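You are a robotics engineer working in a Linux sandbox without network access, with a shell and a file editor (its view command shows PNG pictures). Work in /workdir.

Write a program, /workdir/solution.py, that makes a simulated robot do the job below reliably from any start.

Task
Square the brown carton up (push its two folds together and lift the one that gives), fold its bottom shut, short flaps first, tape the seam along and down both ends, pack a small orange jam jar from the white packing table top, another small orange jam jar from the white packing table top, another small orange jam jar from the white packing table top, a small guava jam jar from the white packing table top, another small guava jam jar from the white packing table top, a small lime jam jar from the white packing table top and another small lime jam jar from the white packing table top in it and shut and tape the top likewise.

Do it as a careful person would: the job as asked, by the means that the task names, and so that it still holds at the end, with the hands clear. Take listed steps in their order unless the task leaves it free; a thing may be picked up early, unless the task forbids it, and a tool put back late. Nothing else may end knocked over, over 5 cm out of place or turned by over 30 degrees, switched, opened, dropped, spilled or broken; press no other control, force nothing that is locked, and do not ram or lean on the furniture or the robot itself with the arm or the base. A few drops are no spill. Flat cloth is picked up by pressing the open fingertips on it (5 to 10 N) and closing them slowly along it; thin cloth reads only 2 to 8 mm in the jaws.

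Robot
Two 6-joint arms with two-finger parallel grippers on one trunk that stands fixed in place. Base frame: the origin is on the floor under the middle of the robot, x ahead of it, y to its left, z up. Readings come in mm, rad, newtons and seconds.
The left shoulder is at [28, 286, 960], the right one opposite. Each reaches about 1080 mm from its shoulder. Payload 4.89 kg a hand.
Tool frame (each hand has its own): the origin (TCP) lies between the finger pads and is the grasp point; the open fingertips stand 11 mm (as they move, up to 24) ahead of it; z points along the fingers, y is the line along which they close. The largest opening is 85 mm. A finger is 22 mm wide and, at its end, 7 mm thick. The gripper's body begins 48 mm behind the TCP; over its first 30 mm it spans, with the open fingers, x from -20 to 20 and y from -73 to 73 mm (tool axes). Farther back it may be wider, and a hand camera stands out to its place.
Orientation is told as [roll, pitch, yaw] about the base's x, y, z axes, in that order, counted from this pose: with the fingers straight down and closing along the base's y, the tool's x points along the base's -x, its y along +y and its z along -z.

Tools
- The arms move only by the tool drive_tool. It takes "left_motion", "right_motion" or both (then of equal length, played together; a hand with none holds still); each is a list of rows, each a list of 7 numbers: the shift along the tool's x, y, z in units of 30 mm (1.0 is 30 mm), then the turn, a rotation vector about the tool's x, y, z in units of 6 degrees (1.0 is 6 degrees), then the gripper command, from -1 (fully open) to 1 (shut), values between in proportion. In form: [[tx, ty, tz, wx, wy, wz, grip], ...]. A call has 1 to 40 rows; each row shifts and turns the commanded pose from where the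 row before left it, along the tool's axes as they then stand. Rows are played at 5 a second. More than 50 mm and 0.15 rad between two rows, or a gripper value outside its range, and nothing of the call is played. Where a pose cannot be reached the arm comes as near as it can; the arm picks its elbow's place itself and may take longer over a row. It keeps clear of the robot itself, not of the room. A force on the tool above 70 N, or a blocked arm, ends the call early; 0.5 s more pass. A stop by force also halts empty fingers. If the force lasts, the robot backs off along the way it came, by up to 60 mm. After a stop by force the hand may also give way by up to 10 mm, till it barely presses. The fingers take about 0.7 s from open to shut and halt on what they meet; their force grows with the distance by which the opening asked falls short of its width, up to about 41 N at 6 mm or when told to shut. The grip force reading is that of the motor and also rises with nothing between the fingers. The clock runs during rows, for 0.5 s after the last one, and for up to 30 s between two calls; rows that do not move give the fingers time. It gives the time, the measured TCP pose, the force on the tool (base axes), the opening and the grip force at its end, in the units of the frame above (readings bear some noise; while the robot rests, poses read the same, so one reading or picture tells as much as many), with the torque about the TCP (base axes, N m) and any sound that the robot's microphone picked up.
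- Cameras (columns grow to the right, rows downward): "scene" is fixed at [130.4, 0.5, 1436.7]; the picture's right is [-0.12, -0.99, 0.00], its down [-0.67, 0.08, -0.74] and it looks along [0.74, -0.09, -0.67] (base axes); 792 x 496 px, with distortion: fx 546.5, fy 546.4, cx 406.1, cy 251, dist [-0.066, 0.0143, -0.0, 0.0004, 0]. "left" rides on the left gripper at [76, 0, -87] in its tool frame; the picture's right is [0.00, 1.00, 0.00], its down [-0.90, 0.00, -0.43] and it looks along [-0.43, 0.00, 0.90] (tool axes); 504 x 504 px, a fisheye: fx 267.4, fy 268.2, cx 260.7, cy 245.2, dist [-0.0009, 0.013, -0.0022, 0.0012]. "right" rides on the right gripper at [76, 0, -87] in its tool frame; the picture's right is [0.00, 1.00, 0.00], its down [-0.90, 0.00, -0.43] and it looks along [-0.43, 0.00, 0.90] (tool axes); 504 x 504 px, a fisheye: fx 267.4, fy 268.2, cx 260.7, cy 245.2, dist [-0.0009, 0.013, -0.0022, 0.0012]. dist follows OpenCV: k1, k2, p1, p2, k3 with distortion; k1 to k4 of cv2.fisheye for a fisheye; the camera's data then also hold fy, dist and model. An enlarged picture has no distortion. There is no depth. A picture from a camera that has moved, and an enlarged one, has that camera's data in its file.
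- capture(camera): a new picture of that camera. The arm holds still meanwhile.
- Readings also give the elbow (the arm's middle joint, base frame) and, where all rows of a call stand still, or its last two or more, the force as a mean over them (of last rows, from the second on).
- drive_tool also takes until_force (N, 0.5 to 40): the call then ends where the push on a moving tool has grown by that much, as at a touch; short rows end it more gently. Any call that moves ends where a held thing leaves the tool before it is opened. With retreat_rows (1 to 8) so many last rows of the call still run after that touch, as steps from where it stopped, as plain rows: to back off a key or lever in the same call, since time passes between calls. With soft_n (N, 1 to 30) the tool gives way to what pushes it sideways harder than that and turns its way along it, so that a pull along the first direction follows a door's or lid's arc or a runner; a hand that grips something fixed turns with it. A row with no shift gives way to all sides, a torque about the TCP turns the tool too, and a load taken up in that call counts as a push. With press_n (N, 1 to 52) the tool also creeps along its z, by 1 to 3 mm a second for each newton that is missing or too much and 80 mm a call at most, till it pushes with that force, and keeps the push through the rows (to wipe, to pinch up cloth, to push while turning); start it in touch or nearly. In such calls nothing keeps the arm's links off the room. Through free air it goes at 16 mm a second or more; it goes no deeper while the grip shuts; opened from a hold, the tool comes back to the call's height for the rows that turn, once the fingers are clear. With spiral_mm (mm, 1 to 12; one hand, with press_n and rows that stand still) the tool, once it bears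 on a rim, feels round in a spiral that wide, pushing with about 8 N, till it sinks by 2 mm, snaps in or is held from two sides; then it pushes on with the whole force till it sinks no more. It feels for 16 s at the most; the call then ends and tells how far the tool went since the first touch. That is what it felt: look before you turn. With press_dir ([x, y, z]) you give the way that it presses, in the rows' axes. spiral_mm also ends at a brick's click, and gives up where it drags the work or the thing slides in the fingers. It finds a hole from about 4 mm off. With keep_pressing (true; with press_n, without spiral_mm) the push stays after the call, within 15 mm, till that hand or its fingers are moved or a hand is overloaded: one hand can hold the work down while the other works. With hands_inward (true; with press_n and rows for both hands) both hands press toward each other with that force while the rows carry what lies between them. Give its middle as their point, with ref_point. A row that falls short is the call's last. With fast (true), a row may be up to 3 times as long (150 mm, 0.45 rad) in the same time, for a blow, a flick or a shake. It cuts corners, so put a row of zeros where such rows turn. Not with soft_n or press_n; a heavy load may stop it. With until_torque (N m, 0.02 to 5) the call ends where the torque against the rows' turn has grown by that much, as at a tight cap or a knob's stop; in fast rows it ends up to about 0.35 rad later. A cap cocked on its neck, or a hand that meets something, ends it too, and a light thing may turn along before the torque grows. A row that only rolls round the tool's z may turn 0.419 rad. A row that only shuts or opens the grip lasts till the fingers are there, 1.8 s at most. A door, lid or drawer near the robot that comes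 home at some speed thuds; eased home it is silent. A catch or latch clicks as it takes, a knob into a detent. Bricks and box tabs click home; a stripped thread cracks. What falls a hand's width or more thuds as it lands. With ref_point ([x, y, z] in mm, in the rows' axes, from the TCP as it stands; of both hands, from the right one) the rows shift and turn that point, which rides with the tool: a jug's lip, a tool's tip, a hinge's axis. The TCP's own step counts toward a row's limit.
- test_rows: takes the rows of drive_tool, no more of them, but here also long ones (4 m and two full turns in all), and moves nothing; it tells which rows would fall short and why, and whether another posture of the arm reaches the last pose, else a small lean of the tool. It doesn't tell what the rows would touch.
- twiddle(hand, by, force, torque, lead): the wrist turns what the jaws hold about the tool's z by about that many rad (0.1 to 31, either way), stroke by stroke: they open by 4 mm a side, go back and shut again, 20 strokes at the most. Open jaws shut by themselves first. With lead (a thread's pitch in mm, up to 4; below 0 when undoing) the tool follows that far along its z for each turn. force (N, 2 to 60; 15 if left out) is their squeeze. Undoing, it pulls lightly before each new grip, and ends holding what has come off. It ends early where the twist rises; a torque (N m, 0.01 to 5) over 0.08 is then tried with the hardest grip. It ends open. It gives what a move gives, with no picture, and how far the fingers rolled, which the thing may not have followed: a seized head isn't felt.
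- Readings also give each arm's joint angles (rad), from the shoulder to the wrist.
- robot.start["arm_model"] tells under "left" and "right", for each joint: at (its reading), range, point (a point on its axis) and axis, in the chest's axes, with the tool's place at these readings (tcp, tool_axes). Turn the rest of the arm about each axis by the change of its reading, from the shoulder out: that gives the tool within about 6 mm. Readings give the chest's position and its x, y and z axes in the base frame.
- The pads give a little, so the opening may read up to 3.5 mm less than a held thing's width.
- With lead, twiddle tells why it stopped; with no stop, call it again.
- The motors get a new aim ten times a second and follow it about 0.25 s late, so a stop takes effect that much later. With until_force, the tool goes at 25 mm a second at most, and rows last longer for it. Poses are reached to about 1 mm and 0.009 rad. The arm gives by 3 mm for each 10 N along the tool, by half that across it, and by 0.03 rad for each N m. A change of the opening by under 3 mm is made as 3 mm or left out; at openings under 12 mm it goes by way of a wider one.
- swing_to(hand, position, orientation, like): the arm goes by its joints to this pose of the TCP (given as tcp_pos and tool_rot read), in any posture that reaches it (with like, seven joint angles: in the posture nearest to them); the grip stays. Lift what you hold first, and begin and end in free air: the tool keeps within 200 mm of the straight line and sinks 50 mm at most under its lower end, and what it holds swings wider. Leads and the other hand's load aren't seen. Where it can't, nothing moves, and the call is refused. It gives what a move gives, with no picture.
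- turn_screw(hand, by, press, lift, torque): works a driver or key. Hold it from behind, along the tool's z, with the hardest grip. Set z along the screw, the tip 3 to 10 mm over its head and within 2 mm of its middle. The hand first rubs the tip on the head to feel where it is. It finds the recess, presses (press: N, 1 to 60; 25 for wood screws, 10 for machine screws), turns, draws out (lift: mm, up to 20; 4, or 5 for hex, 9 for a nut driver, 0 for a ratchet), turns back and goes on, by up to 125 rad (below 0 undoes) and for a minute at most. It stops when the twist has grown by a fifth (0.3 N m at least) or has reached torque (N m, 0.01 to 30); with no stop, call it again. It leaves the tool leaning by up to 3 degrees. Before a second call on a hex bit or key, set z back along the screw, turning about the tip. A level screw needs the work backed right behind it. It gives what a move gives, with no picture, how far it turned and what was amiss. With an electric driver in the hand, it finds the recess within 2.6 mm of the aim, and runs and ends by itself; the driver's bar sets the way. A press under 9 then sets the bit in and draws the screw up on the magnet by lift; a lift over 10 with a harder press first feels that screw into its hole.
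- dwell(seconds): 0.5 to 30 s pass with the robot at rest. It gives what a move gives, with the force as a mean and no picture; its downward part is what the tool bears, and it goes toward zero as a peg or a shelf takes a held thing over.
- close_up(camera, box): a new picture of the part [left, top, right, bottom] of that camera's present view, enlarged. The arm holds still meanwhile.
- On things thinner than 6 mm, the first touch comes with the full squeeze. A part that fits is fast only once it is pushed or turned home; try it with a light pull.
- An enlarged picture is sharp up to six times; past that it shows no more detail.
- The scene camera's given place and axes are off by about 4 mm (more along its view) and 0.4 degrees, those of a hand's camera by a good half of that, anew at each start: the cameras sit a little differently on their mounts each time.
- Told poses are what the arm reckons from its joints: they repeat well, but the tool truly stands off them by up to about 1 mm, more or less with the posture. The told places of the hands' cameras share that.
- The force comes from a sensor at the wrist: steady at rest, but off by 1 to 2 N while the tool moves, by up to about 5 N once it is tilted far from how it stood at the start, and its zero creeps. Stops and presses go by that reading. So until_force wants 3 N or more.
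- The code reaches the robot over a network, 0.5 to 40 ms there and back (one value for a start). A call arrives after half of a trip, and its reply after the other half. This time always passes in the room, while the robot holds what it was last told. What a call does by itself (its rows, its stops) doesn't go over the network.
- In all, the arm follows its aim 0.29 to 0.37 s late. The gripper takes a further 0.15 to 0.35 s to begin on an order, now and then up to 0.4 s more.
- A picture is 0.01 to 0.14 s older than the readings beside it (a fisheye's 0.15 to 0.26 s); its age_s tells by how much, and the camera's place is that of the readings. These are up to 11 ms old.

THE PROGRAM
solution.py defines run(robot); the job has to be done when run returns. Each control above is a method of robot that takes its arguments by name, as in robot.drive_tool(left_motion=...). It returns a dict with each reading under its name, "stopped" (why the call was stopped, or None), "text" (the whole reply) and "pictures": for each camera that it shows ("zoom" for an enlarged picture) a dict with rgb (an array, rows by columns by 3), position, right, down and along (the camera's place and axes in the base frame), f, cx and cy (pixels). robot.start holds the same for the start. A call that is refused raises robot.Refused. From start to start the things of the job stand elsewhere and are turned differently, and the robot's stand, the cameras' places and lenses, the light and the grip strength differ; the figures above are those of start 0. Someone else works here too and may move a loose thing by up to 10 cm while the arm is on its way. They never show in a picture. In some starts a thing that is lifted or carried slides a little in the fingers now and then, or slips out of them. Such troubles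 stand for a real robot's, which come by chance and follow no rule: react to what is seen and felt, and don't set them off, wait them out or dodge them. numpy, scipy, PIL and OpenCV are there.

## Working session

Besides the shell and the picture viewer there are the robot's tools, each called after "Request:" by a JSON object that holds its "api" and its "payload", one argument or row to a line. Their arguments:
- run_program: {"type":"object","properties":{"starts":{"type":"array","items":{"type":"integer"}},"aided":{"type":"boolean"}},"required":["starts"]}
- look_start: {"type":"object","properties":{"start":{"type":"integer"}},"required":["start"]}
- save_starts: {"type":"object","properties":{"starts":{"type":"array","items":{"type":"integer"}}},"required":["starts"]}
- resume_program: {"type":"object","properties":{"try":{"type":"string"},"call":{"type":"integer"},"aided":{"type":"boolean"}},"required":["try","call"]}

Start 0 reads:
time: 0.0
left_tcp_pos: [575.5, 160.3, 1040.8]
left_tool_rot: [0.0, -0.002, 0.0]
left_contact_force: [0.0, 0.0, 0.0]
left_ft_torque: [0.0, 0.0, 0.0]
left_finger_gap: 85.3
left_finger_force: 0.1
left_joint angles: [0.234, 0.19, 0.0, 1.623, 1.817, 1.573, 0.234]
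left_elbow: [137.1, 394.9, 1376.9]
right_tcp_pos: [671.7, -316.0, 980.3]
right_tool_rot: [0.0, 0.0, 0.0]
right_contact_force: [0.0, 0.0, 0.0]
right_ft_torque: [0.0, 0.0, 0.0]
right_finger_gap: 85.3
right_finger_force: 0.0
right_joint angles: [-0.049, 0.335, 0.0, 1.599, 1.932, 1.571, -0.049]
right_elbow: [199.9, -419.9, 1360.9]
chest position: [0.2, 0.1, 960.1]
chest axes: [[1.0, 0.0, 0.0], [0.0, 1.0, 0.0], [0.0, 0.0, 1.0]]
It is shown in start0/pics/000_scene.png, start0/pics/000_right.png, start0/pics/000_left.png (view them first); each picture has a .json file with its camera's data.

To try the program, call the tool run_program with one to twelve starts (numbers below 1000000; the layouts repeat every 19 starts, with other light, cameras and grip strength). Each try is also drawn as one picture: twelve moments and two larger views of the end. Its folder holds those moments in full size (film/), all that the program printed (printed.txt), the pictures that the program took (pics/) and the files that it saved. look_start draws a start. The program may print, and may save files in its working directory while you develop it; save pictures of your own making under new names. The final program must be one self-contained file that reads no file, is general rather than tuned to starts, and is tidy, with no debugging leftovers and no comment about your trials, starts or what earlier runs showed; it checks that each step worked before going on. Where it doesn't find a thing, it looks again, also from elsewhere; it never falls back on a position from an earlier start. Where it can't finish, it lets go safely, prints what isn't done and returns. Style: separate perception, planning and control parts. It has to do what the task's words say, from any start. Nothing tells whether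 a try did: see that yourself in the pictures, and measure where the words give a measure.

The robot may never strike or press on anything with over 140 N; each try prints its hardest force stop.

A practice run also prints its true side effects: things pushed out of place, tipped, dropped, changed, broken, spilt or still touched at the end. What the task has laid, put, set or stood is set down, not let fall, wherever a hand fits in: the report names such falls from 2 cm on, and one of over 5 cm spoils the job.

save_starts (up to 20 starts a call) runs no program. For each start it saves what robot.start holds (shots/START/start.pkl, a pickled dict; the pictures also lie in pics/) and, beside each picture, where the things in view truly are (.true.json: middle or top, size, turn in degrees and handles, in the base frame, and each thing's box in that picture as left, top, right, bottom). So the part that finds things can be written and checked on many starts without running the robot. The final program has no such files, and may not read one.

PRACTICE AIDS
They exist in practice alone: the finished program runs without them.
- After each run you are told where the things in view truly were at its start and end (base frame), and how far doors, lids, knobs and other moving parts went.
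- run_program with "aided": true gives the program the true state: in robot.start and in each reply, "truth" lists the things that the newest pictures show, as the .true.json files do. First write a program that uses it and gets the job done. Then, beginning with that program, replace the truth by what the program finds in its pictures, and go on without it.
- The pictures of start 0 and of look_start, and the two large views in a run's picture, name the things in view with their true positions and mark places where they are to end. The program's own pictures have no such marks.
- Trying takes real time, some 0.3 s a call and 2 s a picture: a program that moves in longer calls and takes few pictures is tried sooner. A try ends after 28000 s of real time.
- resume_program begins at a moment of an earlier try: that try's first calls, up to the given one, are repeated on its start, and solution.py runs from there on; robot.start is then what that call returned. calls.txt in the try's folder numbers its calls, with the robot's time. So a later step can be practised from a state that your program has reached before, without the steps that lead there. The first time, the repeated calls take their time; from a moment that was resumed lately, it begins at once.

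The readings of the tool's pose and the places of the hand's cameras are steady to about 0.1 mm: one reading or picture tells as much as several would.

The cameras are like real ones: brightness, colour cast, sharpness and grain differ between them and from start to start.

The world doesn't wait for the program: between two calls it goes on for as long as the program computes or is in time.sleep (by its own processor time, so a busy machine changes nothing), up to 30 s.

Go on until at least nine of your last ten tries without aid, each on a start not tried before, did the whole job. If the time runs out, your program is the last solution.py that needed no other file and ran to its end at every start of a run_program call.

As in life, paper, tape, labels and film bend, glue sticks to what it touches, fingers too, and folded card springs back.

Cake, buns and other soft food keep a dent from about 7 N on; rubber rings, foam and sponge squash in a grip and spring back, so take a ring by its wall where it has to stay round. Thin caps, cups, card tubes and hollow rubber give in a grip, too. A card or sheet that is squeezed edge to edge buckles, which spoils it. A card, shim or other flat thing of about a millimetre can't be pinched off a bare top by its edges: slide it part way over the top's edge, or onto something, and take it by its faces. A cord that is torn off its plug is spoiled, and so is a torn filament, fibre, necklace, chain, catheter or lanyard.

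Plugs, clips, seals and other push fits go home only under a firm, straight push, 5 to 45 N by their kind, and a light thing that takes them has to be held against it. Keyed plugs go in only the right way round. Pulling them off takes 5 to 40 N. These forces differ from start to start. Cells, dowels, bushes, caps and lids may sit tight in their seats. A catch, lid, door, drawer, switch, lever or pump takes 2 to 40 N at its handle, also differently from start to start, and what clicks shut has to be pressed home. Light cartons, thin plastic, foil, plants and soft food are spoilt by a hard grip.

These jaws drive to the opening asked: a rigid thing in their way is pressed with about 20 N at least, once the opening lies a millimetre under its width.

```bash
cd /workdir; ls -laR . | head -50; nproc; free -g; python3 --version; python3 -c "import numpy, scipy, cv2, PIL; print(numpy.__version__, scipy.__version__, cv2.__version__, PIL.__version__)"
```

```text
.:
total 16
drwxr-xr-x  4 agent agent 4096 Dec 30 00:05 .
drwxr-xr-x 22 root  root  4096 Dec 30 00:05 ..
drwxr-xr-x  2 agent agent 4096 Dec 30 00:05 pics
drwxr-xr-x  3 agent agent 4096 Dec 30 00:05 start0

./pics:
total 8
drwxr-xr-x 2 agent agent 4096 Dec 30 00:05 .
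drwxr-xr-x 4 agent agent 4096 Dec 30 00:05 ..

./start0:
total 12
drwxr-xr-x 3 agent agent 4096 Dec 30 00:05 .
drwxr-xr-x 4 agent agent 4096 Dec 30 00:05 ..
drwxr-xr-x 2 agent agent 4096 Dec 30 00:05 pics

./start0/pics:
total 1320
drwxr-xr-x 2 agent agent   4096 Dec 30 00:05 .
drwxr-xr-x 3 agent agent   4096 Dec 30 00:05 ..
-rw-r--r-- 1 agent agent    269 Jan  1  1970 000_left.json
-rw-r--r-- 1 agent agent 358589 Jan  1  1970 000_left.png
-rw-r--r-- 1 agent agent    270 Jan  1  1970 000_right.json
-rw-r--r-- 1 agent agent 353148 Jan  1  1970 000_right.png
-rw-r--r-- 1 agent agent    268 Jan  1  1970 000_scene.json
-rw-r--r-- 1 agent agent 614007 Jan  1  1970 000_scene.png
2
               total        used        free      shared  buff/cache   available
Mem:               3           0           3           0           0           3
Swap:              0           0           0
Python 3.13.15
2.3.5 1.16.1 4.12.0 12.3.0
```

View /workdir/start0/pics/000_scene.png

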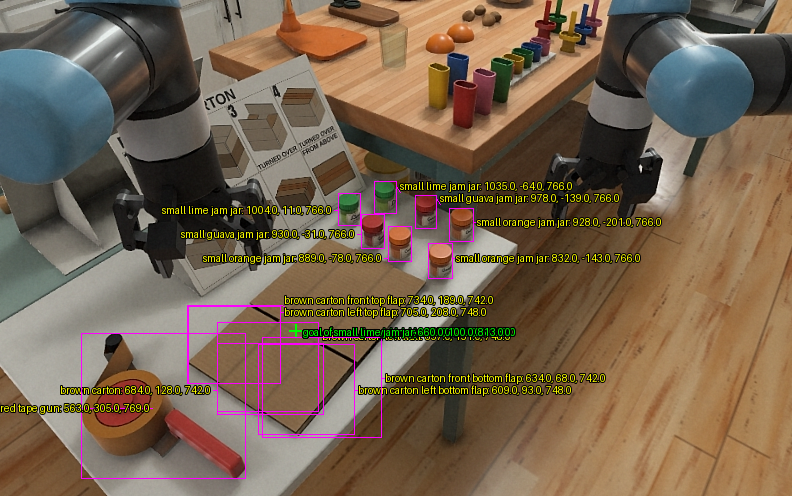

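View /workdir/start0/pics/000_right.png

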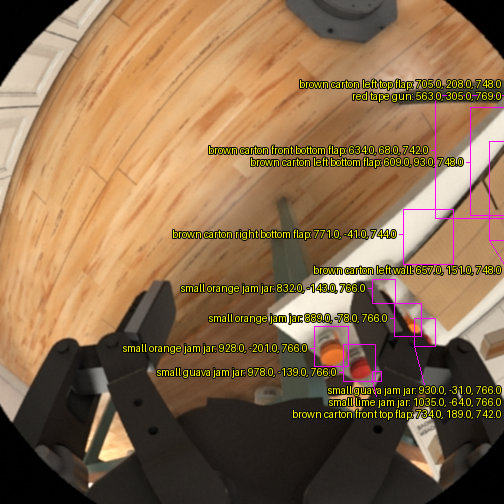

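View /workdir/start0/pics/000_left.png

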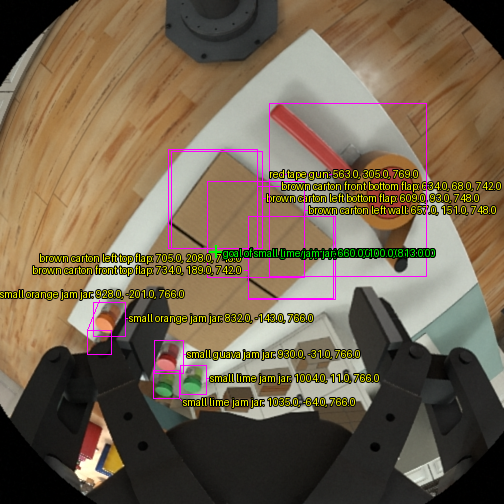

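Request:
{"api": "save_starts", "payload": {
  "starts": [0,1,2,3,4,5,6,7,8,9,10,11,12,13,14,15,16,17,18]
}}

```text
shots/0: start.pkl, pics/000_scene.true.json, pics/000_right.true.json, pics/000_left.true.json
shots/1: start.pkl, pics/000_scene.true.json, pics/000_right.true.json, pics/000_left.true.json
shots/2: start.pkl, pics/000_scene.true.json, pics/000_right.true.json, pics/000_left.true.json
shots/3: start.pkl, pics/000_scene.true.json, pics/000_right.true.json, pics/000_left.true.json
shots/4: start.pkl, pics/000_scene.true.json, pics/000_right.true.json, pics/000_left.true.json
shots/5: start.pkl, pics/000_scene.true.json, pics/000_right.true.json, pics/000_left.true.json
shots/6: start.pkl, pics/000_scene.true.json, pics/000_right.true.json, pics/000_left.true.json
shots/7: start.pkl, pics/000_scene.true.json, pics/000_right.true.json, pics/000_left.true.json
shots/8: start.pkl, pics/000_scene.true.json, pics/000_right.true.json, pics/000_left.true.json
shots/9: start.pkl, pics/000_scene.true.json, pics/000_right.true.json, pics/000_left.true.json
shots/10: start.pkl, pics/000_scene.true.json, pics/000_right.true.json, pics/000_left.true.json
shots/11: start.pkl, pics/000_scene.true.json, pics/000_right.true.json, pics/000_left.true.json
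shots/12: start.pkl, pics/000_scene.true.json, pics/000_right.true.json, pics/000_left.true.json
shots/13: start.pkl, pics/000_scene.true.json, pics/000_right.true.json, pics/000_left.true.json
shots/14: start.pkl, pics/000_scene.true.json, pics/000_right.true.json, pics/000_left.true.json
shots/15: start.pkl, pics/000_scene.true.json, pics/000_right.true.json, pics/000_left.true.json
shots/16: start.pkl, pics/000_scene.true.json, pics/000_right.true.json, pics/000_left.true.json
shots/17: start.pkl, pics/000_scene.true.json, pics/000_right.true.json, pics/000_left.true.json
shots/18: start.pkl, pics/000_scene.true.json, pics/000_right.true.json, pics/000_left.true.json
```

```bash
cd /workdir; cat start0/pics/*.json; ls -R shots | head -30
```

```text
{"position": [500.0, 160.3, 1126.8], "right": [-0.0006, 1.0, 0.0008], "down": [0.9025, 0.0003, 0.4308], "along": [0.4308, 0.0009, -0.9025], "f": 267.4, "cx": 260.7, "cy": 245.2, "fy": 268.2, "dist": [-0.0009, 0.013, -0.0022, 0.0012], "model": "fisheye", "age_s": 0.226}{"position": [595.9, -314.9, 1066.3], "right": [-0.0001, 1.0, 0.0001], "down": [0.9038, 0.0001, 0.4279], "along": [0.4279, 0.0001, -0.9038], "f": 267.4, "cx": 260.7, "cy": 245.2, "fy": 268.2, "dist": [-0.0009, 0.013, -0.0022, 0.0012], "model": "fisheye", "age_s": 0.167}{"position": [130.4, 0.5, 1436.7], "right": [-0.1214, -0.9926, 0.0], "down": [-0.6663, 0.0815, -0.7412], "along": [0.7357, -0.09, -0.6713], "f": 546.5, "cx": 406.1, "cy": 251.0, "fy": 546.4, "dist": [-0.066, 0.0143, -0.0, 0.0004, 0], "model": "radial", "age_s": 0.087}shots:
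0
1
10
11
12
13
14
15
16
17
18
2
3
4
5
6
7
8
9

shots/0:
pics
start.pkl

shots/0/pics:
000_left.json
000_left.png
000_left.true.json
000_right.json
```

```bash
cd /workdir; cat shots/0/pics/000_scene.true.json; echo; python3 -c "
import pickle,pprint
d=pickle.load(open('shots/0/start.pkl','rb'))
for k,v in d.items():
    if k=='pictures':
        for c,p in v.items(): print(c,{a:(b.shape if hasattr(b,'shape') and b.ndim>1 else b) for a,b in p.items()})
    else: print(k, repr(v))
"
```

```text
{"time_s": 0.0, "things": [{"name": "brown carton", "centre": [684.0, 128.0, 742.0], "size": [210.0, 86.0, 4.0], "yaw": -40.0, "tilt": 0, "foot_top_z": [740.0, 743.0], "box": [217, 343, 323, 414]}, {"name": "small orange jam jar", "centre": [928.0, -201.0, 766.0], "size": [43.0, 43.0, 52.0], "yaw": -45.0, "tilt": 0, "foot_top_z": [740.0, 792.0], "box": [449, 208, 473, 241]}, {"name": "brown carton inside", "top": [660.0, 100.0, 813.0], "size": [198.0, 128.0], "yaw": -40.0}, {"name": "small orange jam jar", "centre": [832.0, -143.0, 766.0], "size": [43.0, 43.0, 52.0], "yaw": -57.0, "tilt": 0, "foot_top_z": [740.0, 792.0], "box": [428, 243, 452, 278]}, {"name": "small orange jam jar", "centre": [889.0, -78.0, 766.0], "size": [43.0, 43.0, 52.0], "yaw": -40.0, "tilt": 0, "foot_top_z": [740.0, 792.0], "box": [388, 226, 411, 261]}, {"name": "small guava jam jar", "centre": [978.0, -139.0, 766.0], "size": [43.0, 43.0, 52.0], "yaw": -61.0, "tilt": 0, "foot_top_z": [740.0, 792.0], "box": [415, 195, 436, 228]}, {"name": "small guava jam jar", "centre": [930.0, -31.0, 766.0], "size": [43.0, 43.0, 52.0], "yaw": -41.0, "tilt": 0, "foot_top_z": [740.0, 792.0], "box": [361, 214, 384, 248]}, {"name": "small lime jam jar", "centre": [1035.0, -64.0, 766.0], "size": [43.0, 43.0, 52.0], "yaw": -23.0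, "tilt": 0, "foot_top_z": [740.0, 792.0], "box": [374, 181, 396, 213]}, {"name": "small lime jam jar", "centre": [1004.0, 11.0, 766.0], "size": [43.0, 43.0, 52.0], "yaw": -51.0, "tilt": 0, "foot_top_z": [740.0, 792.0], "box": [338, 193, 360, 225]}, {"name": "brown carton left bottom flap", "centre": [609.0, 93.0, 748.0], "handles": [[609.0, 58.0, 749.0]], "moves": "turns", "axis": [0.77, -0.64, 0.03], "pivot": [632.0, 120.0, 748.0], "now": 0.0, "shut_open": [90.0, 0.0], "box": [258, 344, 354, 434]}, {"name": "brown carton left wall", "centre": [657.0, 151.0, 748.0], "moves": "turns", "axis": [-0.64, -0.77, 0.0], "pivot": [711.0, 106.0, 749.0], "now": 2.0, "shut_open": [90.0, 0.0], "box": [217, 322, 318, 411]}, {"name": "brown carton front bottom flap", "centre": [634.0, 68.0, 742.0], "handles": [[590.0, 68.0, 742.0]], "moves": "turns", "axis": [-0.77, 0.64, 0.0], "pivot": [657.0, 95.0, 742.0], "now": 0.0, "shut_open": [90.0, 0.0], "box": [262, 337, 381, 437]}, {"name": "red tape gun", "centre": [563.0, 305.0, 769.0], "size": [307.0, 125.0, 58.0], "yaw": 50.0, "tilt": 0, "foot_top_z": [740.0, 798.0], "handles": [[516.0, 222.0, 769.0]], "box": [81, 333, 245, 478]}, {"name": "brown carton left top flap", "centre": [705.0, 208.0, 748.0], "handles": [[722.0, 229.0, 748.0]], "moves": "turns", "axis": [-0.77, 0.64, -0.03], "pivot": [682.0, 181.0, 748.0], "now": 0.0, "shut_open": [90.0, 0.0], "box": [188, 306, 280, 383]}, {"name": "brown carton front top flap", "centre": [734.0, 189.0, 742.0], "handles": [[752.0, 210.0, 742.0]], "moves": "turns", "axis": [0.77, -0.64, 0.0], "pivot": [711.0, 162.0, 742.0], "now": 0.0, "shut_open": [90.0, 0.0], "box": [187, 305, 280, 383]}, {"name": "brown carton right bottom flap", "centre": [771.0, -41.0, 744.0], "handles": [[737.0, -48.0, 743.0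]], "moves": "turns", "axis": [-0.77, 0.64, -0.03], "pivot": [794.0, -13.0, 744.0], "now": -0.0, "shut_open": [90.0, 0.0]}]}
stopped None
text 'time: 0.0\nleft_tcp_pos: [575.5, 160.3, 1040.8]\nleft_tool_rot: [0.0, -0.002, 0.0]\nleft_contact_force: [0.0, 0.0, 0.0]\nleft_ft_torque: [0.0, 0.0, 0.0]\nleft_finger_gap: 85.3\nleft_finger_force: 0.1\nleft_joint angles: [0.234, 0.19, 0.0, 1.623, 1.817, 1.573, 0.234]\nleft_elbow: [137.1, 394.9, 1376.9]\nright_tcp_pos: [671.7, -316.0, 980.3]\nright_tool_rot: [0.0, 0.0, 0.0]\nright_contact_force: [0.0, 0.0, 0.0]\nright_ft_torque: [0.0, 0.0, 0.0]\nright_finger_gap: 85.3\nright_finger_force: 0.0\nright_joint angles: [-0.049, 0.335, 0.0, 1.599, 1.932, 1.571, -0.049]\nright_elbow: [199.9, -419.9, 1360.9]\nchest position: [0.2, 0.1, 960.1]\nchest axes: [[1.0, 0.0, 0.0], [0.0, 1.0, 0.0], [0.0, 0.0, 1.0]]'
time 0.0
left_tcp_pos [575.5, 160.3, 1040.8]
left_tool_rot [0.0, -0.002, 0.0]
left_contact_force [0.0, 0.0, 0.0]
left_ft_torque [0.0, 0.0, 0.0]
left_finger_gap 85.3
left_finger_force 0.1
left_joint angles [0.234, 0.19, 0.0, 1.623, 1.817, 1.573, 0.234]
left_elbow [137.1, 394.9, 1376.9]
right_tcp_pos [671.7, -316.0, 980.3]
right_tool_rot [0.0, 0.0, 0.0]
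right_contact_force [0.0, 0.0, 0.0]
right_ft_torque [0.0, 0.0, 0.0]
right_finger_gap 85.3
right_finger_force 0.0
right_joint angles [-0.049, 0.335, 0.0, 1.599, 1.932, 1.571, -0.049]
right_elbow [199.9, -419.9, 1360.9]
chest position [0.2, 0.1, 960.1]
chest axes [[1.0, 0.0, 0.0], [0.0, 1.0, 0.0], [0.0, 0.0, 1.0]]
scene {'position': array([1.3040e+02, 5.0000e-01, 1.4367e+03]), 'right': array([-0.1214, -0.9926,  0.    ]), 'down': array([-0.6663,  0.0815, -0.7412]), 'along': array([ 0.7357, -0.09  , -0.6713]), 'f': 546.5, 'cx': 406.1, 'cy': 251.0, 'fy': 546.4, 'dist': array([-0.066 ,  0.0143, -0.    ,  0.0004,  0.    ]), 'model': 'radial', 'age_s': 0.087, 'rgb': (496, 792, 3)}
right {'position': array([ 595.9, -314.9, 1066.3]), 'right': array([-1.e-04,  1.e+00,  1.e-04]), 'down': array([9.038e-01, 1.000e-04, 4.279e-01]), 'along': array([ 4.279e-01,  1.000e-04, -9.038e-01]), 'f': 267.4, 'cx': 260.7, 'cy': 245.2, 'fy': 268.2, 'dist': array([-0.0009,  0.013 , -0.0022,  0.0012]), 'model': 'fisheye', 'age_s': 0.167, 'rgb': (504, 504, 3)}
left {'position': array([ 500. ,  160.3, 1126.8]), 'right': array([-6.e-04,  1.e+00,  8.e-04]), 'down': array([9.025e-01, 3.000e-04, 4.308e-01]), 'along': array([ 4.308e-01,  9.000e-04, -9.025e-01]), 'f': 267.4, 'cx': 260.7, 'cy': 245.2, 'fy': 268.2, 'dist': array([-0.0009,  0.013 , -0.0022,  0.0012]), 'model': 'fisheye', 'age_s': 0.226, 'rgb': (504, 504, 3)}
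arm_model {'left': {'at': [0.23318, 0.19094, 0.0, 1.62368, 1.81689, 1.57184, 0.23318], 'range': [[-2.96706, 2.96706], [-1.65806, 1.95477], [0.0, 0.0], [0.03491, 2.86234], [-1.15192, 4.76475], [-2.96706, 2.96706], [-3.05433, 3.05433]], 'point': [[60.0, 420.0, 0.0], [28.1, 285.7, 0.0], [28.1, 285.7, 0.0], [136.9, 394.5, 417.3], [507.0, 306.7, 322.6], [477.7, 183.1, 322.6], [575.2, 160.1, 222.8]], 'axis': [[0.0, 0.0, -1.0], [0.231, 0.973, 0.0], [0.0, 0.0, 0.0], [0.231, 0.973, 0.0], [-0.231, -0.973, 0.0], [0.973, -0.231, 0.0022], [-0.0024, -0.0006, 1.0]], 'slides': [False, False, False, False, False, False, False], 'tcp': [575.6, 160.2, 80.8], 'tool_axes': [[-1.0, -0.0001, -0.0024], [-0.0001, 1.0, 0.0006], [0.0024, 0.0006, -1.0]]}, 'right': {'at': [-0.04922, 0.33458, 0.0, 1.5989, 1.93278, 1.57132, -0.04887], 'range': [[-2.96706, 2.96706], [-1.65806, 1.95477], [0.0, 0.0], [0.03491, 2.86234], [-1.15192, 4.76475], [-2.96706, 2.96706], [-3.05433, 3.05433]], 'point': [[60.0, -420.0, 0.0], [66.8, -282.2, 0.0], [66.8, -282.2, 0.0], [199.8, -419.9, 401.4], [565.8, -437.9, 262.3], [572.0, -311.1, 262.3], [671.8, -316.0, 162.2]], 'axis': [[0.0, 0.0, 1.0], [0.0492, 0.9988, 0.0], [0.0, 0.0, 0.0], [0.0492, 0.9988, 0.0], [-0.0492, -0.9988, 0.0], [-0.9988, 0.0492, 0.0008], [-0.0008, -0.0004, -1.0]], 'slides': [False, False, False, False, False, False, False], 'tcp': [671.7, -316.1, 20.2], 'tool_axes': [[-1.0, 0.0004, 0.0008], [0.0004, 1.0, -0.0004], [-0.0008, -0.0004, -1.0]]}}
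```

View /workdir/shots/0/pics/000_scene.png

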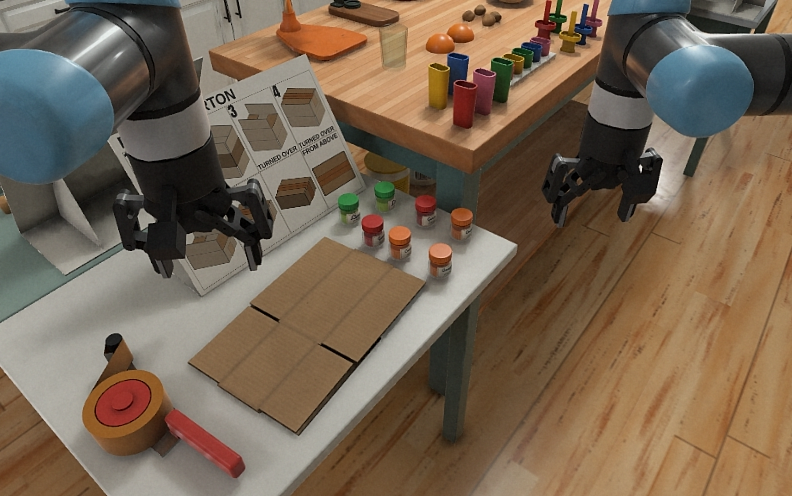

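```bash
cd /workdir; mkdir -p view; python3 -c "
from PIL import Image, ImageDraw
for k,rng in enumerate([range(0,6),range(6,12),range(12,19)]):
    rng=list(rng)
    M=Image.new('RGB',(792*2,496*((len(rng)+1)//2)))
    for i,s in enumerate(rng):
        im=Image.open(f'shots/{s}/pics/000_scene.png').convert('RGB')
        ImageDraw.Draw(im).text((5,5),str(s),fill=(255,255,0))
        M.paste(im,((i%2)*792,(i//2)*496))
    M.save(f'view/m{k}.jpg',quality=88)
"
python3 - <<'E'
import json,pickle
for s in range(19):
    T={}
    for c in ['scene','left','right']:
        for t in json.load(open(f'/workdir/shots/{s}/pics/000_{c}.true.json'))['things']:
            T[(t['name'],tuple(t.get('centre',t.get('top'))))]=t
    d=pickle.load(open(f'/workdir/shots/{s}/start.pkl','rb'))
    print('==',s,d['left_tcp_pos'],d['right_tcp_pos'],d['chest position'],d['pictures']['scene']['position'])
    for (n,c),t in T.items():
        if n in('brown carton','brown carton inside','red tape gun'): print('   ',n,c,t['size'],t['yaw'],t.get('foot_top_z'),t.get('handles'))
    print('    jars',[(n.split()[1],c[:2],t['size'][::2]) for (n,c),t in T.items() if 'jar' in n])
    print('    other',[n for (n,c) in T if 'jar' not in n and 'carton' not in n and 'gun' not in n])
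E
```

```text
== 0 [575.5, 160.3, 1040.8] [671.7, -316.0, 980.3] [0.2, 0.1, 960.1] [1.3040e+02 5.0000e-01 1.4367e+03]
    brown carton (684.0, 128.0, 742.0) [210.0, 86.0, 4.0] -40.0 [740.0, 743.0] None
    brown carton inside (660.0, 100.0, 813.0) [198.0, 128.0] -40.0 None None
    red tape gun (563.0, 305.0, 769.0) [307.0, 125.0, 58.0] 50.0 [740.0, 798.0] [[516.0, 222.0, 769.0]]
    jars [('orange', (928.0, -201.0), [43.0, 52.0]), ('orange', (832.0, -143.0), [43.0, 52.0]), ('orange', (889.0, -78.0), [43.0, 52.0]), ('guava', (978.0, -139.0), [43.0, 52.0]), ('guava', (930.0, -31.0), [43.0, 52.0]), ('lime', (1035.0, -64.0), [43.0, 52.0]), ('lime', (1004.0, 11.0), [43.0, 52.0])]
    other []
== 1 [623.4, 46.6, 996.0] [484.7, -386.9, 1020.4] [-0.1, 0.0, 960.0] [ 758.3 -887.2 1857.7]
    brown carton inside (546.0, -93.0, 813.0) [198.0, 128.0] -48.0 None None
    red tape gun (453.0, 115.0, 769.0) [307.0, 125.0, 58.0] 47.0 [740.0, 798.0] [[402.0, 34.0, 769.0]]
    jars [('orange', (798.0, -370.0), [43.0, 52.0]), ('orange', (709.0, -311.0), [43.0, 52.0]), ('orange', (779.0, -281.0), [43.0, 52.0]), ('guava', (841.0, -212.0), [43.0, 52.0]), ('guava', (868.0, -296.0), [43.0, 52.0]), ('lime', (880.0, -147.0), [43.0, 52.0]), ('lime', (937.0, -223.0), [43.0, 52.0])]
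    other []
== 2 [525.4, 195.6, 1036.2] [569.2, -309.6, 1014.7] [0.1, -0.1, 960.0] [ 793.7 -675.4 1872.2]
    brown carton inside (528.0, 88.0, 813.0) [198.0, 128.0] -44.0 None None
    red tape gun (457.0, 340.0, 769.0) [307.0, 125.0, 58.0] 50.0 [740.0, 798.0] [[410.0, 257.0, 769.0]]
    jars [('orange', (714.0, -105.0), [43.0, 52.0]), ('orange', (812.0, -182.0), [43.0, 52.0]), ('orange', (785.0, -59.0), [43.0, 52.0]), ('guava', (817.0, 92.0), [43.0, 52.0]), ('guava', (876.0, -95.0), [43.0, 52.0]), ('lime', (866.0, 13.0), [43.0, 52.0]), ('lime', (931.0, -44.0), [43.0, 52.0])]
    other []
== 3 [677.9, 438.6, 1016.6] [671.5, -224.7, 1027.0] [0.0, -0.1, 960.1] [ -29.4   56.2 1893.2]
    brown carton (678.0, 253.0, 742.0) [210.0, 86.0, 4.0] -46.0 [740.0, 743.0] None
    brown carton inside (652.0, 227.0, 813.0) [198.0, 128.0] -46.0 None None
    red tape gun (495.0, 374.0, 769.0) [307.0, 125.0, 58.0] 51.0 [740.0, 798.0] [[449.0, 290.0, 769.0]]
    jars [('orange', (818.0, -23.0), [43.0, 52.0]), ('orange', (747.0, -76.0), [43.0, 52.0]), ('orange', (858.0, -114.0), [43.0, 52.0]), ('guava', (899.0, -54.0), [43.0, 52.0]), ('guava', (879.0, 26.0), [43.0, 52.0]), ('lime', (979.0, 44.0), [43.0, 52.0]), ('lime', (929.0, 109.0), [43.0, 52.0])]
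    other ['ice pop mould']
== 4 [714.2, 304.5, 1019.0] [515.1, -221.0, 1041.4] [-0.2, -0.0, 960.1] [ 742.4 -535.7 1562.2]
    brown carton (582.0, 84.0, 742.0) [210.0, 86.0, 4.0] -52.0 [740.0, 743.0] None
    brown carton inside (553.0, 61.0, 813.0) [198.0, 128.0] -52.0 None None
    red tape gun (488.0, 293.0, 769.0) [307.0, 125.0, 58.0] 49.0 [740.0, 798.0] [[440.0, 211.0, 769.0]]
    jars [('orange', (824.0, -186.0), [43.0, 52.0]), ('orange', (741.0, -134.0), [43.0, 52.0]), ('orange', (813.0, -80.0), [43.0, 52.0]), ('guava', (902.0, -135.0), [43.0, 52.0]), ('guava', (843.0, -13.0), [43.0, 52.0]), ('lime', (841.0, 101.0), [43.0, 52.0]), ('lime', (989.0, -58.0), [43.0, 52.0])]
    other []
== 5 [683.7, 314.4, 1042.3] [670.4, -236.6, 1061.0] [0.0, 0.0, 960.0] [ -59.5  105.8 1877.6]
    brown carton (585.0, 152.0, 742.0) [210.0, 86.0, 4.0] -22.0 [740.0, 743.0] None
    brown carton inside (571.0, 118.0, 813.0) [198.0, 128.0] -22.0 None None
    red tape gun (444.0, 323.0, 769.0) [307.0, 125.0, 58.0] 51.0 [740.0, 798.0] [[399.0, 239.0, 769.0]]
    jars [('orange', (807.0, -137.0), [43.0, 52.0]), ('orange', (673.0, -82.0), [43.0, 52.0]), ('orange', (776.0, -71.0), [43.0, 52.0]), ('guava', (834.0, -14.0), [43.0, 52.0]), ('guava', (858.0, -87.0), [43.0, 52.0]), ('lime', (964.0, -6.0), [43.0, 52.0]), ('lime', (878.0, 40.0), [43.0, 52.0])]
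    other ['ice pop mould']
== 6 [711.9, 320.1, 1008.7] [549.7, -336.8, 1080.5] [0.1, 0.1, 960.0] [  966.5 -1019.7  1629.6]
    brown carton (690.0, 93.0, 742.0) [210.0, 86.0, 4.0] -26.0 [740.0, 743.0] None
    brown carton inside (674.0, 60.0, 813.0) [198.0, 128.0] -26.0 None None
    red tape gun (528.0, 269.0, 769.0) [307.0, 125.0, 58.0] 50.0 [740.0, 798.0] [[481.0, 186.0, 769.0]]
    jars [('orange', (766.0, -174.0), [43.0, 52.0]), ('orange', (848.0, -132.0), [43.0, 52.0]), ('orange', (876.0, -217.0), [43.0, 52.0]), ('guava', (929.0, -151.0), [43.0, 52.0]), ('guava', (905.0, -80.0), [43.0, 52.0]), ('lime', (997.0, -114.0), [43.0, 52.0]), ('lime', (979.0, -14.0), [43.0, 52.0])]
    other []
== 7 [648.7, 354.4, 1074.2] [679.0, -260.5, 1059.9] [0.1, 0.1, 959.9] [ -64.6  164.9 1334.6]
    brown carton (636.0, 291.0, 742.0) [210.0, 86.0, 4.0] -57.0 [740.0, 743.0] None
    brown carton inside (606.0, 270.0, 813.0) [198.0, 128.0] -57.0 None None
    jars [('orange', (693.0, -36.0), [43.0, 52.0]), ('orange', (774.0, -90.0), [43.0, 52.0]), ('orange', (749.0, 41.0), [43.0, 52.0]), ('guava', (859.0, -32.0), [43.0, 52.0]), ('guava', (826.0, 72.0), [43.0, 52.0]), ('lime', (905.0, 134.0), [43.0, 52.0]), ('lime', (913.0, 20.0), [43.0, 52.0])]
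    other ['ice pop mould']
== 8 [559.2, -27.9, 977.3] [207.7, -914.0, 1051.9] [-0.0, 0.1, 960.0] [  26.1  143.4 1593.9]
    brown carton (390.0, -235.0, 742.0) [210.0, 86.0, 4.0] -90.0 [740.0, 743.0] None
    brown carton inside (353.0, -235.0, 813.0) [198.0, 128.0] -90.0 None None
    red tape gun (414.0, -33.0, 769.0) [307.0, 125.0, 58.0] 5.0 [740.0, 798.0] [[322.0, -58.0, 769.0]]
    jars [('orange', (278.0, -543.0), [43.0, 52.0]), ('orange', (317.0, -618.0), [43.0, 52.0]), ('orange', (356.0, -543.0), [43.0, 52.0]), ('guava', (434.0, -543.0), [43.0, 52.0]), ('guava', (395.0, -618.0), [43.0, 52.0]), ('lime', (512.0, -543.0), [43.0, 52.0]), ('lime', (473.0, -618.0), [43.0, 52.0])]
    other ['ice pop mould', 'ice pop mould', 'ice pop mould', 'ice pop mould', 'ice pop stand']
== 9 [602.1, 142.2, 1068.0] [566.1, -371.1, 1058.9] [-0.2, 0.0, 960.2] [ -77.6  141.  1414.1]
    brown carton (494.0, 59.0, 742.0) [210.0, 86.0, 4.0] -53.0 [740.0, 743.0] None
    brown carton inside (464.0, 37.0, 813.0) [198.0, 128.0] -53.0 None None
    jars [('orange', (692.0, -157.0), [43.0, 52.0]), ('orange', (719.0, -223.0), [43.0, 52.0]), ('orange', (636.0, -190.0), [43.0, 52.0]), ('guava', (771.0, -76.0), [43.0, 52.0]), ('guava', (794.0, -157.0), [43.0, 52.0]), ('lime', (866.0, -108.0), [43.0, 52.0]), ('lime', (802.0, -8.0), [43.0, 52.0])]
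    other ['ice pop mould']
== 10 [654.9, 376.8, 1016.5] [591.5, -178.0, 1011.0] [0.1, 0.2, 959.9] [ 134.8  165.4 1568.1]
    brown carton (569.0, 208.0, 742.0) [210.0, 86.0, 4.0] -51.0 [740.0, 743.0] None
    brown carton inside (540.0, 184.0, 813.0) [198.0, 128.0] -51.0 None None
    red tape gun (431.0, 384.0, 769.0) [307.0, 125.0, 58.0] 48.0 [740.0, 798.0] [[381.0, 302.0, 769.0]]
    jars [('orange', (651.0, -68.0), [43.0, 52.0]), ('orange', (735.0, -28.0), [43.0, 52.0]), ('orange', (751.0, -128.0), [43.0, 52.0]), ('guava', (793.0, -73.0), [43.0, 52.0]), ('guava', (783.0, 38.0), [43.0, 52.0]), ('lime', (875.0, 3.0), [43.0, 52.0]), ('lime', (839.0, 80.0), [43.0, 52.0])]
    other ['ice pop mould']
== 11 [581.0, 138.9, 986.9] [631.2, -322.5, 1040.6] [0.1, 0.2, 960.1] [ 786.4 -950.4 1652.5]
    brown carton inside (462.0, 27.0, 813.0) [198.0, 128.0] -49.0 None None
    jars [('orange', (700.0, -124.0), [43.0, 52.0]), ('orange', (644.0, -193.0), [43.0, 52.0]), ('orange', (719.0, -217.0), [43.0, 52.0]), ('guava', (790.0, -165.0), [43.0, 52.0]), ('guava', (766.0, -68.0), [43.0, 52.0]), ('lime', (868.0, -77.0), [43.0, 52.0]), ('lime', (817.0, -22.0), [43.0, 52.0])]
    other ['ice pop mould']
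== 12 [619.8, 203.1, 1057.9] [596.7, -337.9, 976.9] [0.1, 0.1, 960.0] [  24.5  -57.4 1452.7]
    brown carton (582.0, 14.0, 742.0) [210.0, 86.0, 4.0] -35.0 [740.0, 743.0] None
    brown carton inside (560.0, -16.0, 813.0) [198.0, 128.0] -35.0 None None
    red tape gun (492.0, 234.0, 769.0) [307.0, 125.0, 58.0] 50.0 [740.0, 798.0] [[446.0, 151.0, 769.0]]
    jars [('orange', (832.0, -280.0), [43.0, 52.0]), ('orange', (811.0, -145.0), [43.0, 52.0]), ('orange', (767.0, -218.0), [43.0, 52.0]), ('guava', (903.0, -209.0), [43.0, 52.0]), ('guava', (848.0, -90.0), [43.0, 52.0]), ('lime', (899.0, -42.0), [43.0, 52.0]), ('lime', (975.0, -122.0), [43.0, 52.0])]
    other []
== 13 [621.2, -1.0, 989.8] [207.0, -923.7, 994.4] [-0.0, 0.0, 959.8] [ -39.5  325.2 1952.1]
    brown carton (390.0, -285.0, 742.0) [210.0, 86.0, 4.0] -90.0 [740.0, 743.0] None
    brown carton inside (353.0, -285.0, 813.0) [198.0, 128.0] -90.0 None None
    red tape gun (414.0, -83.0, 769.0) [307.0, 125.0, 58.0] 5.0 [740.0, 798.0] [[322.0, -108.0, 769.0]]
    jars [('orange', (278.0, -593.0), [43.0, 52.0]), ('orange', (317.0, -668.0), [43.0, 52.0]), ('orange', (356.0, -593.0), [43.0, 52.0]), ('guava', (395.0, -668.0), [43.0, 52.0]), ('guava', (434.0, -593.0), [43.0, 52.0]), ('lime', (512.0, -593.0), [43.0, 52.0]), ('lime', (473.0, -668.0), [43.0, 52.0])]
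    other ['ice pop mould', 'ice pop mould', 'ice pop mould', 'ice pop mould', 'ice pop mould', 'ice pop stand']
== 14 [547.3, 122.0, 1078.2] [629.5, -346.2, 986.3] [0.1, 0.1, 960.0] [ 920.3 -616.8 1475.5]
    brown carton inside (557.0, 45.0, 813.0) [198.0, 128.0] -49.0 None None
    jars [('orange', (692.0, -195.0), [43.0, 52.0]), ('orange', (783.0, -178.0), [43.0, 52.0]), ('orange', (744.0, -242.0), [43.0, 52.0]), ('guava', (848.0, -156.0), [43.0, 52.0]), ('guava', (802.0, -106.0), [43.0, 52.0]), ('lime', (879.0, -47.0), [43.0, 52.0]), ('lime', (958.0, -77.0), [43.0, 52.0])]
    other ['ice pop mould']
== 15 [703.1, 328.2, 1012.3] [705.4, -380.2, 1000.1] [-0.1, -0.2, 960.0] [ 122.7  114.  1596.6]
    brown carton (467.0, 130.0, 742.0) [210.0, 86.0, 4.0] -21.0 [740.0, 743.0] None
    brown carton inside (454.0, 96.0, 813.0) [198.0, 128.0] -21.0 None None
    jars [('orange', (736.0, -170.0), [43.0, 52.0]), ('orange', (645.0, -130.0), [43.0, 52.0]), ('orange', (704.0, -49.0), [43.0, 52.0]), ('guava', (808.0, -101.0), [43.0, 52.0]), ('guava', (750.0, 2.0), [43.0, 52.0]), ('lime', (850.0, -31.0), [43.0, 52.0]), ('lime', (817.0, 49.0), [43.0, 52.0])]
    other ['ice pop mould', 'ice pop mould', 'ice pop mould', 'churn leaflet', 'ice pop mould']
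== 16 [553.8, -86.9, 973.7] [457.7, -615.8, 1056.4] [-0.2, 0.0, 959.9] [ -30.9 -972.9 1360.3]
    brown carton (462.0, -244.0, 742.0) [210.0, 86.0, 4.0] -99.0 [740.0, 743.0] None
    brown carton inside (426.0, -238.0, 813.0) [198.0, 128.0] -99.0 None None
    red tape gun (478.0, -30.0, 769.0) [307.0, 125.0, 58.0] 6.0 [740.0, 798.0] [[386.0, -57.0, 769.0]]
    jars [('orange', (406.0, -520.0), [43.0, 52.0]), ('orange', (322.0, -505.0), [43.0, 52.0]), ('orange', (324.0, -619.0), [43.0, 52.0]), ('guava', (491.0, -521.0), [43.0, 52.0]), ('guava', (408.0, -627.0), [43.0, 52.0]), ('lime', (521.0, -614.0), [43.0, 52.0]), ('lime', (557.0, -542.0), [43.0, 52.0])]
    other ['ice pop mould', 'ice pop mould', 'ice pop mould']
== 17 [620.6, 258.0, 972.2] [525.9, -193.3, 1033.1] [-0.0, -0.1, 959.9] [ -11.7   19.9 1313. ]
    brown carton (668.0, 195.0, 742.0) [210.0, 86.0, 4.0] -47.0 [740.0, 743.0] None
    brown carton inside (641.0, 170.0, 813.0) [198.0, 128.0] -47.0 None None
    red tape gun (528.0, 340.0, 769.0) [307.0, 125.0, 58.0] 50.0 [740.0, 798.0] [[481.0, 257.0, 769.0]]
    jars [('orange', (827.0, -56.0), [43.0, 52.0]), ('orange', (881.0, -162.0), [43.0, 52.0]), ('orange', (789.0, -121.0), [43.0, 52.0]), ('guava', (957.0, -98.0), [43.0, 52.0]), ('guava', (876.0, -10.0), [43.0, 52.0]), ('lime', (960.0, 54.0), [43.0, 52.0]), ('lime', (1025.0, 9.0), [43.0, 52.0])]
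    other []
== 18 [559.6, -31.0, 1081.6] [208.1, -915.9, 1081.0] [-0.0, 0.0, 960.0] [ -74.4  223.3 1498.5]
    brown carton (388.0, -249.0, 742.0) [210.0, 86.0, 4.0] -116.0 [740.0, 743.0] None
    brown carton inside (355.0, -233.0, 813.0) [198.0, 128.0] -116.0 None None
    red tape gun (404.0, -28.0, 769.0) [307.0, 125.0, 58.0] 5.0 [740.0, 798.0] [[312.0, -53.0, 769.0]]
    jars [('orange', (276.0, -532.0), [43.0, 52.0]), ('orange', (346.0, -533.0), [43.0, 52.0]), ('orange', (284.0, -619.0), [43.0, 52.0]), ('guava', (390.0, -612.0), [43.0, 52.0]), ('guava', (438.0, -540.0), [43.0, 52.0]), ('lime', (510.0, -626.0), [43.0, 52.0]), ('lime', (494.0, -454.0), [43.0, 52.0])]
    other ['ice pop mould', 'ice pop mould', 'ice pop mould', 'ice pop mould', 'ice pop stand', 'ice pop mould']
```

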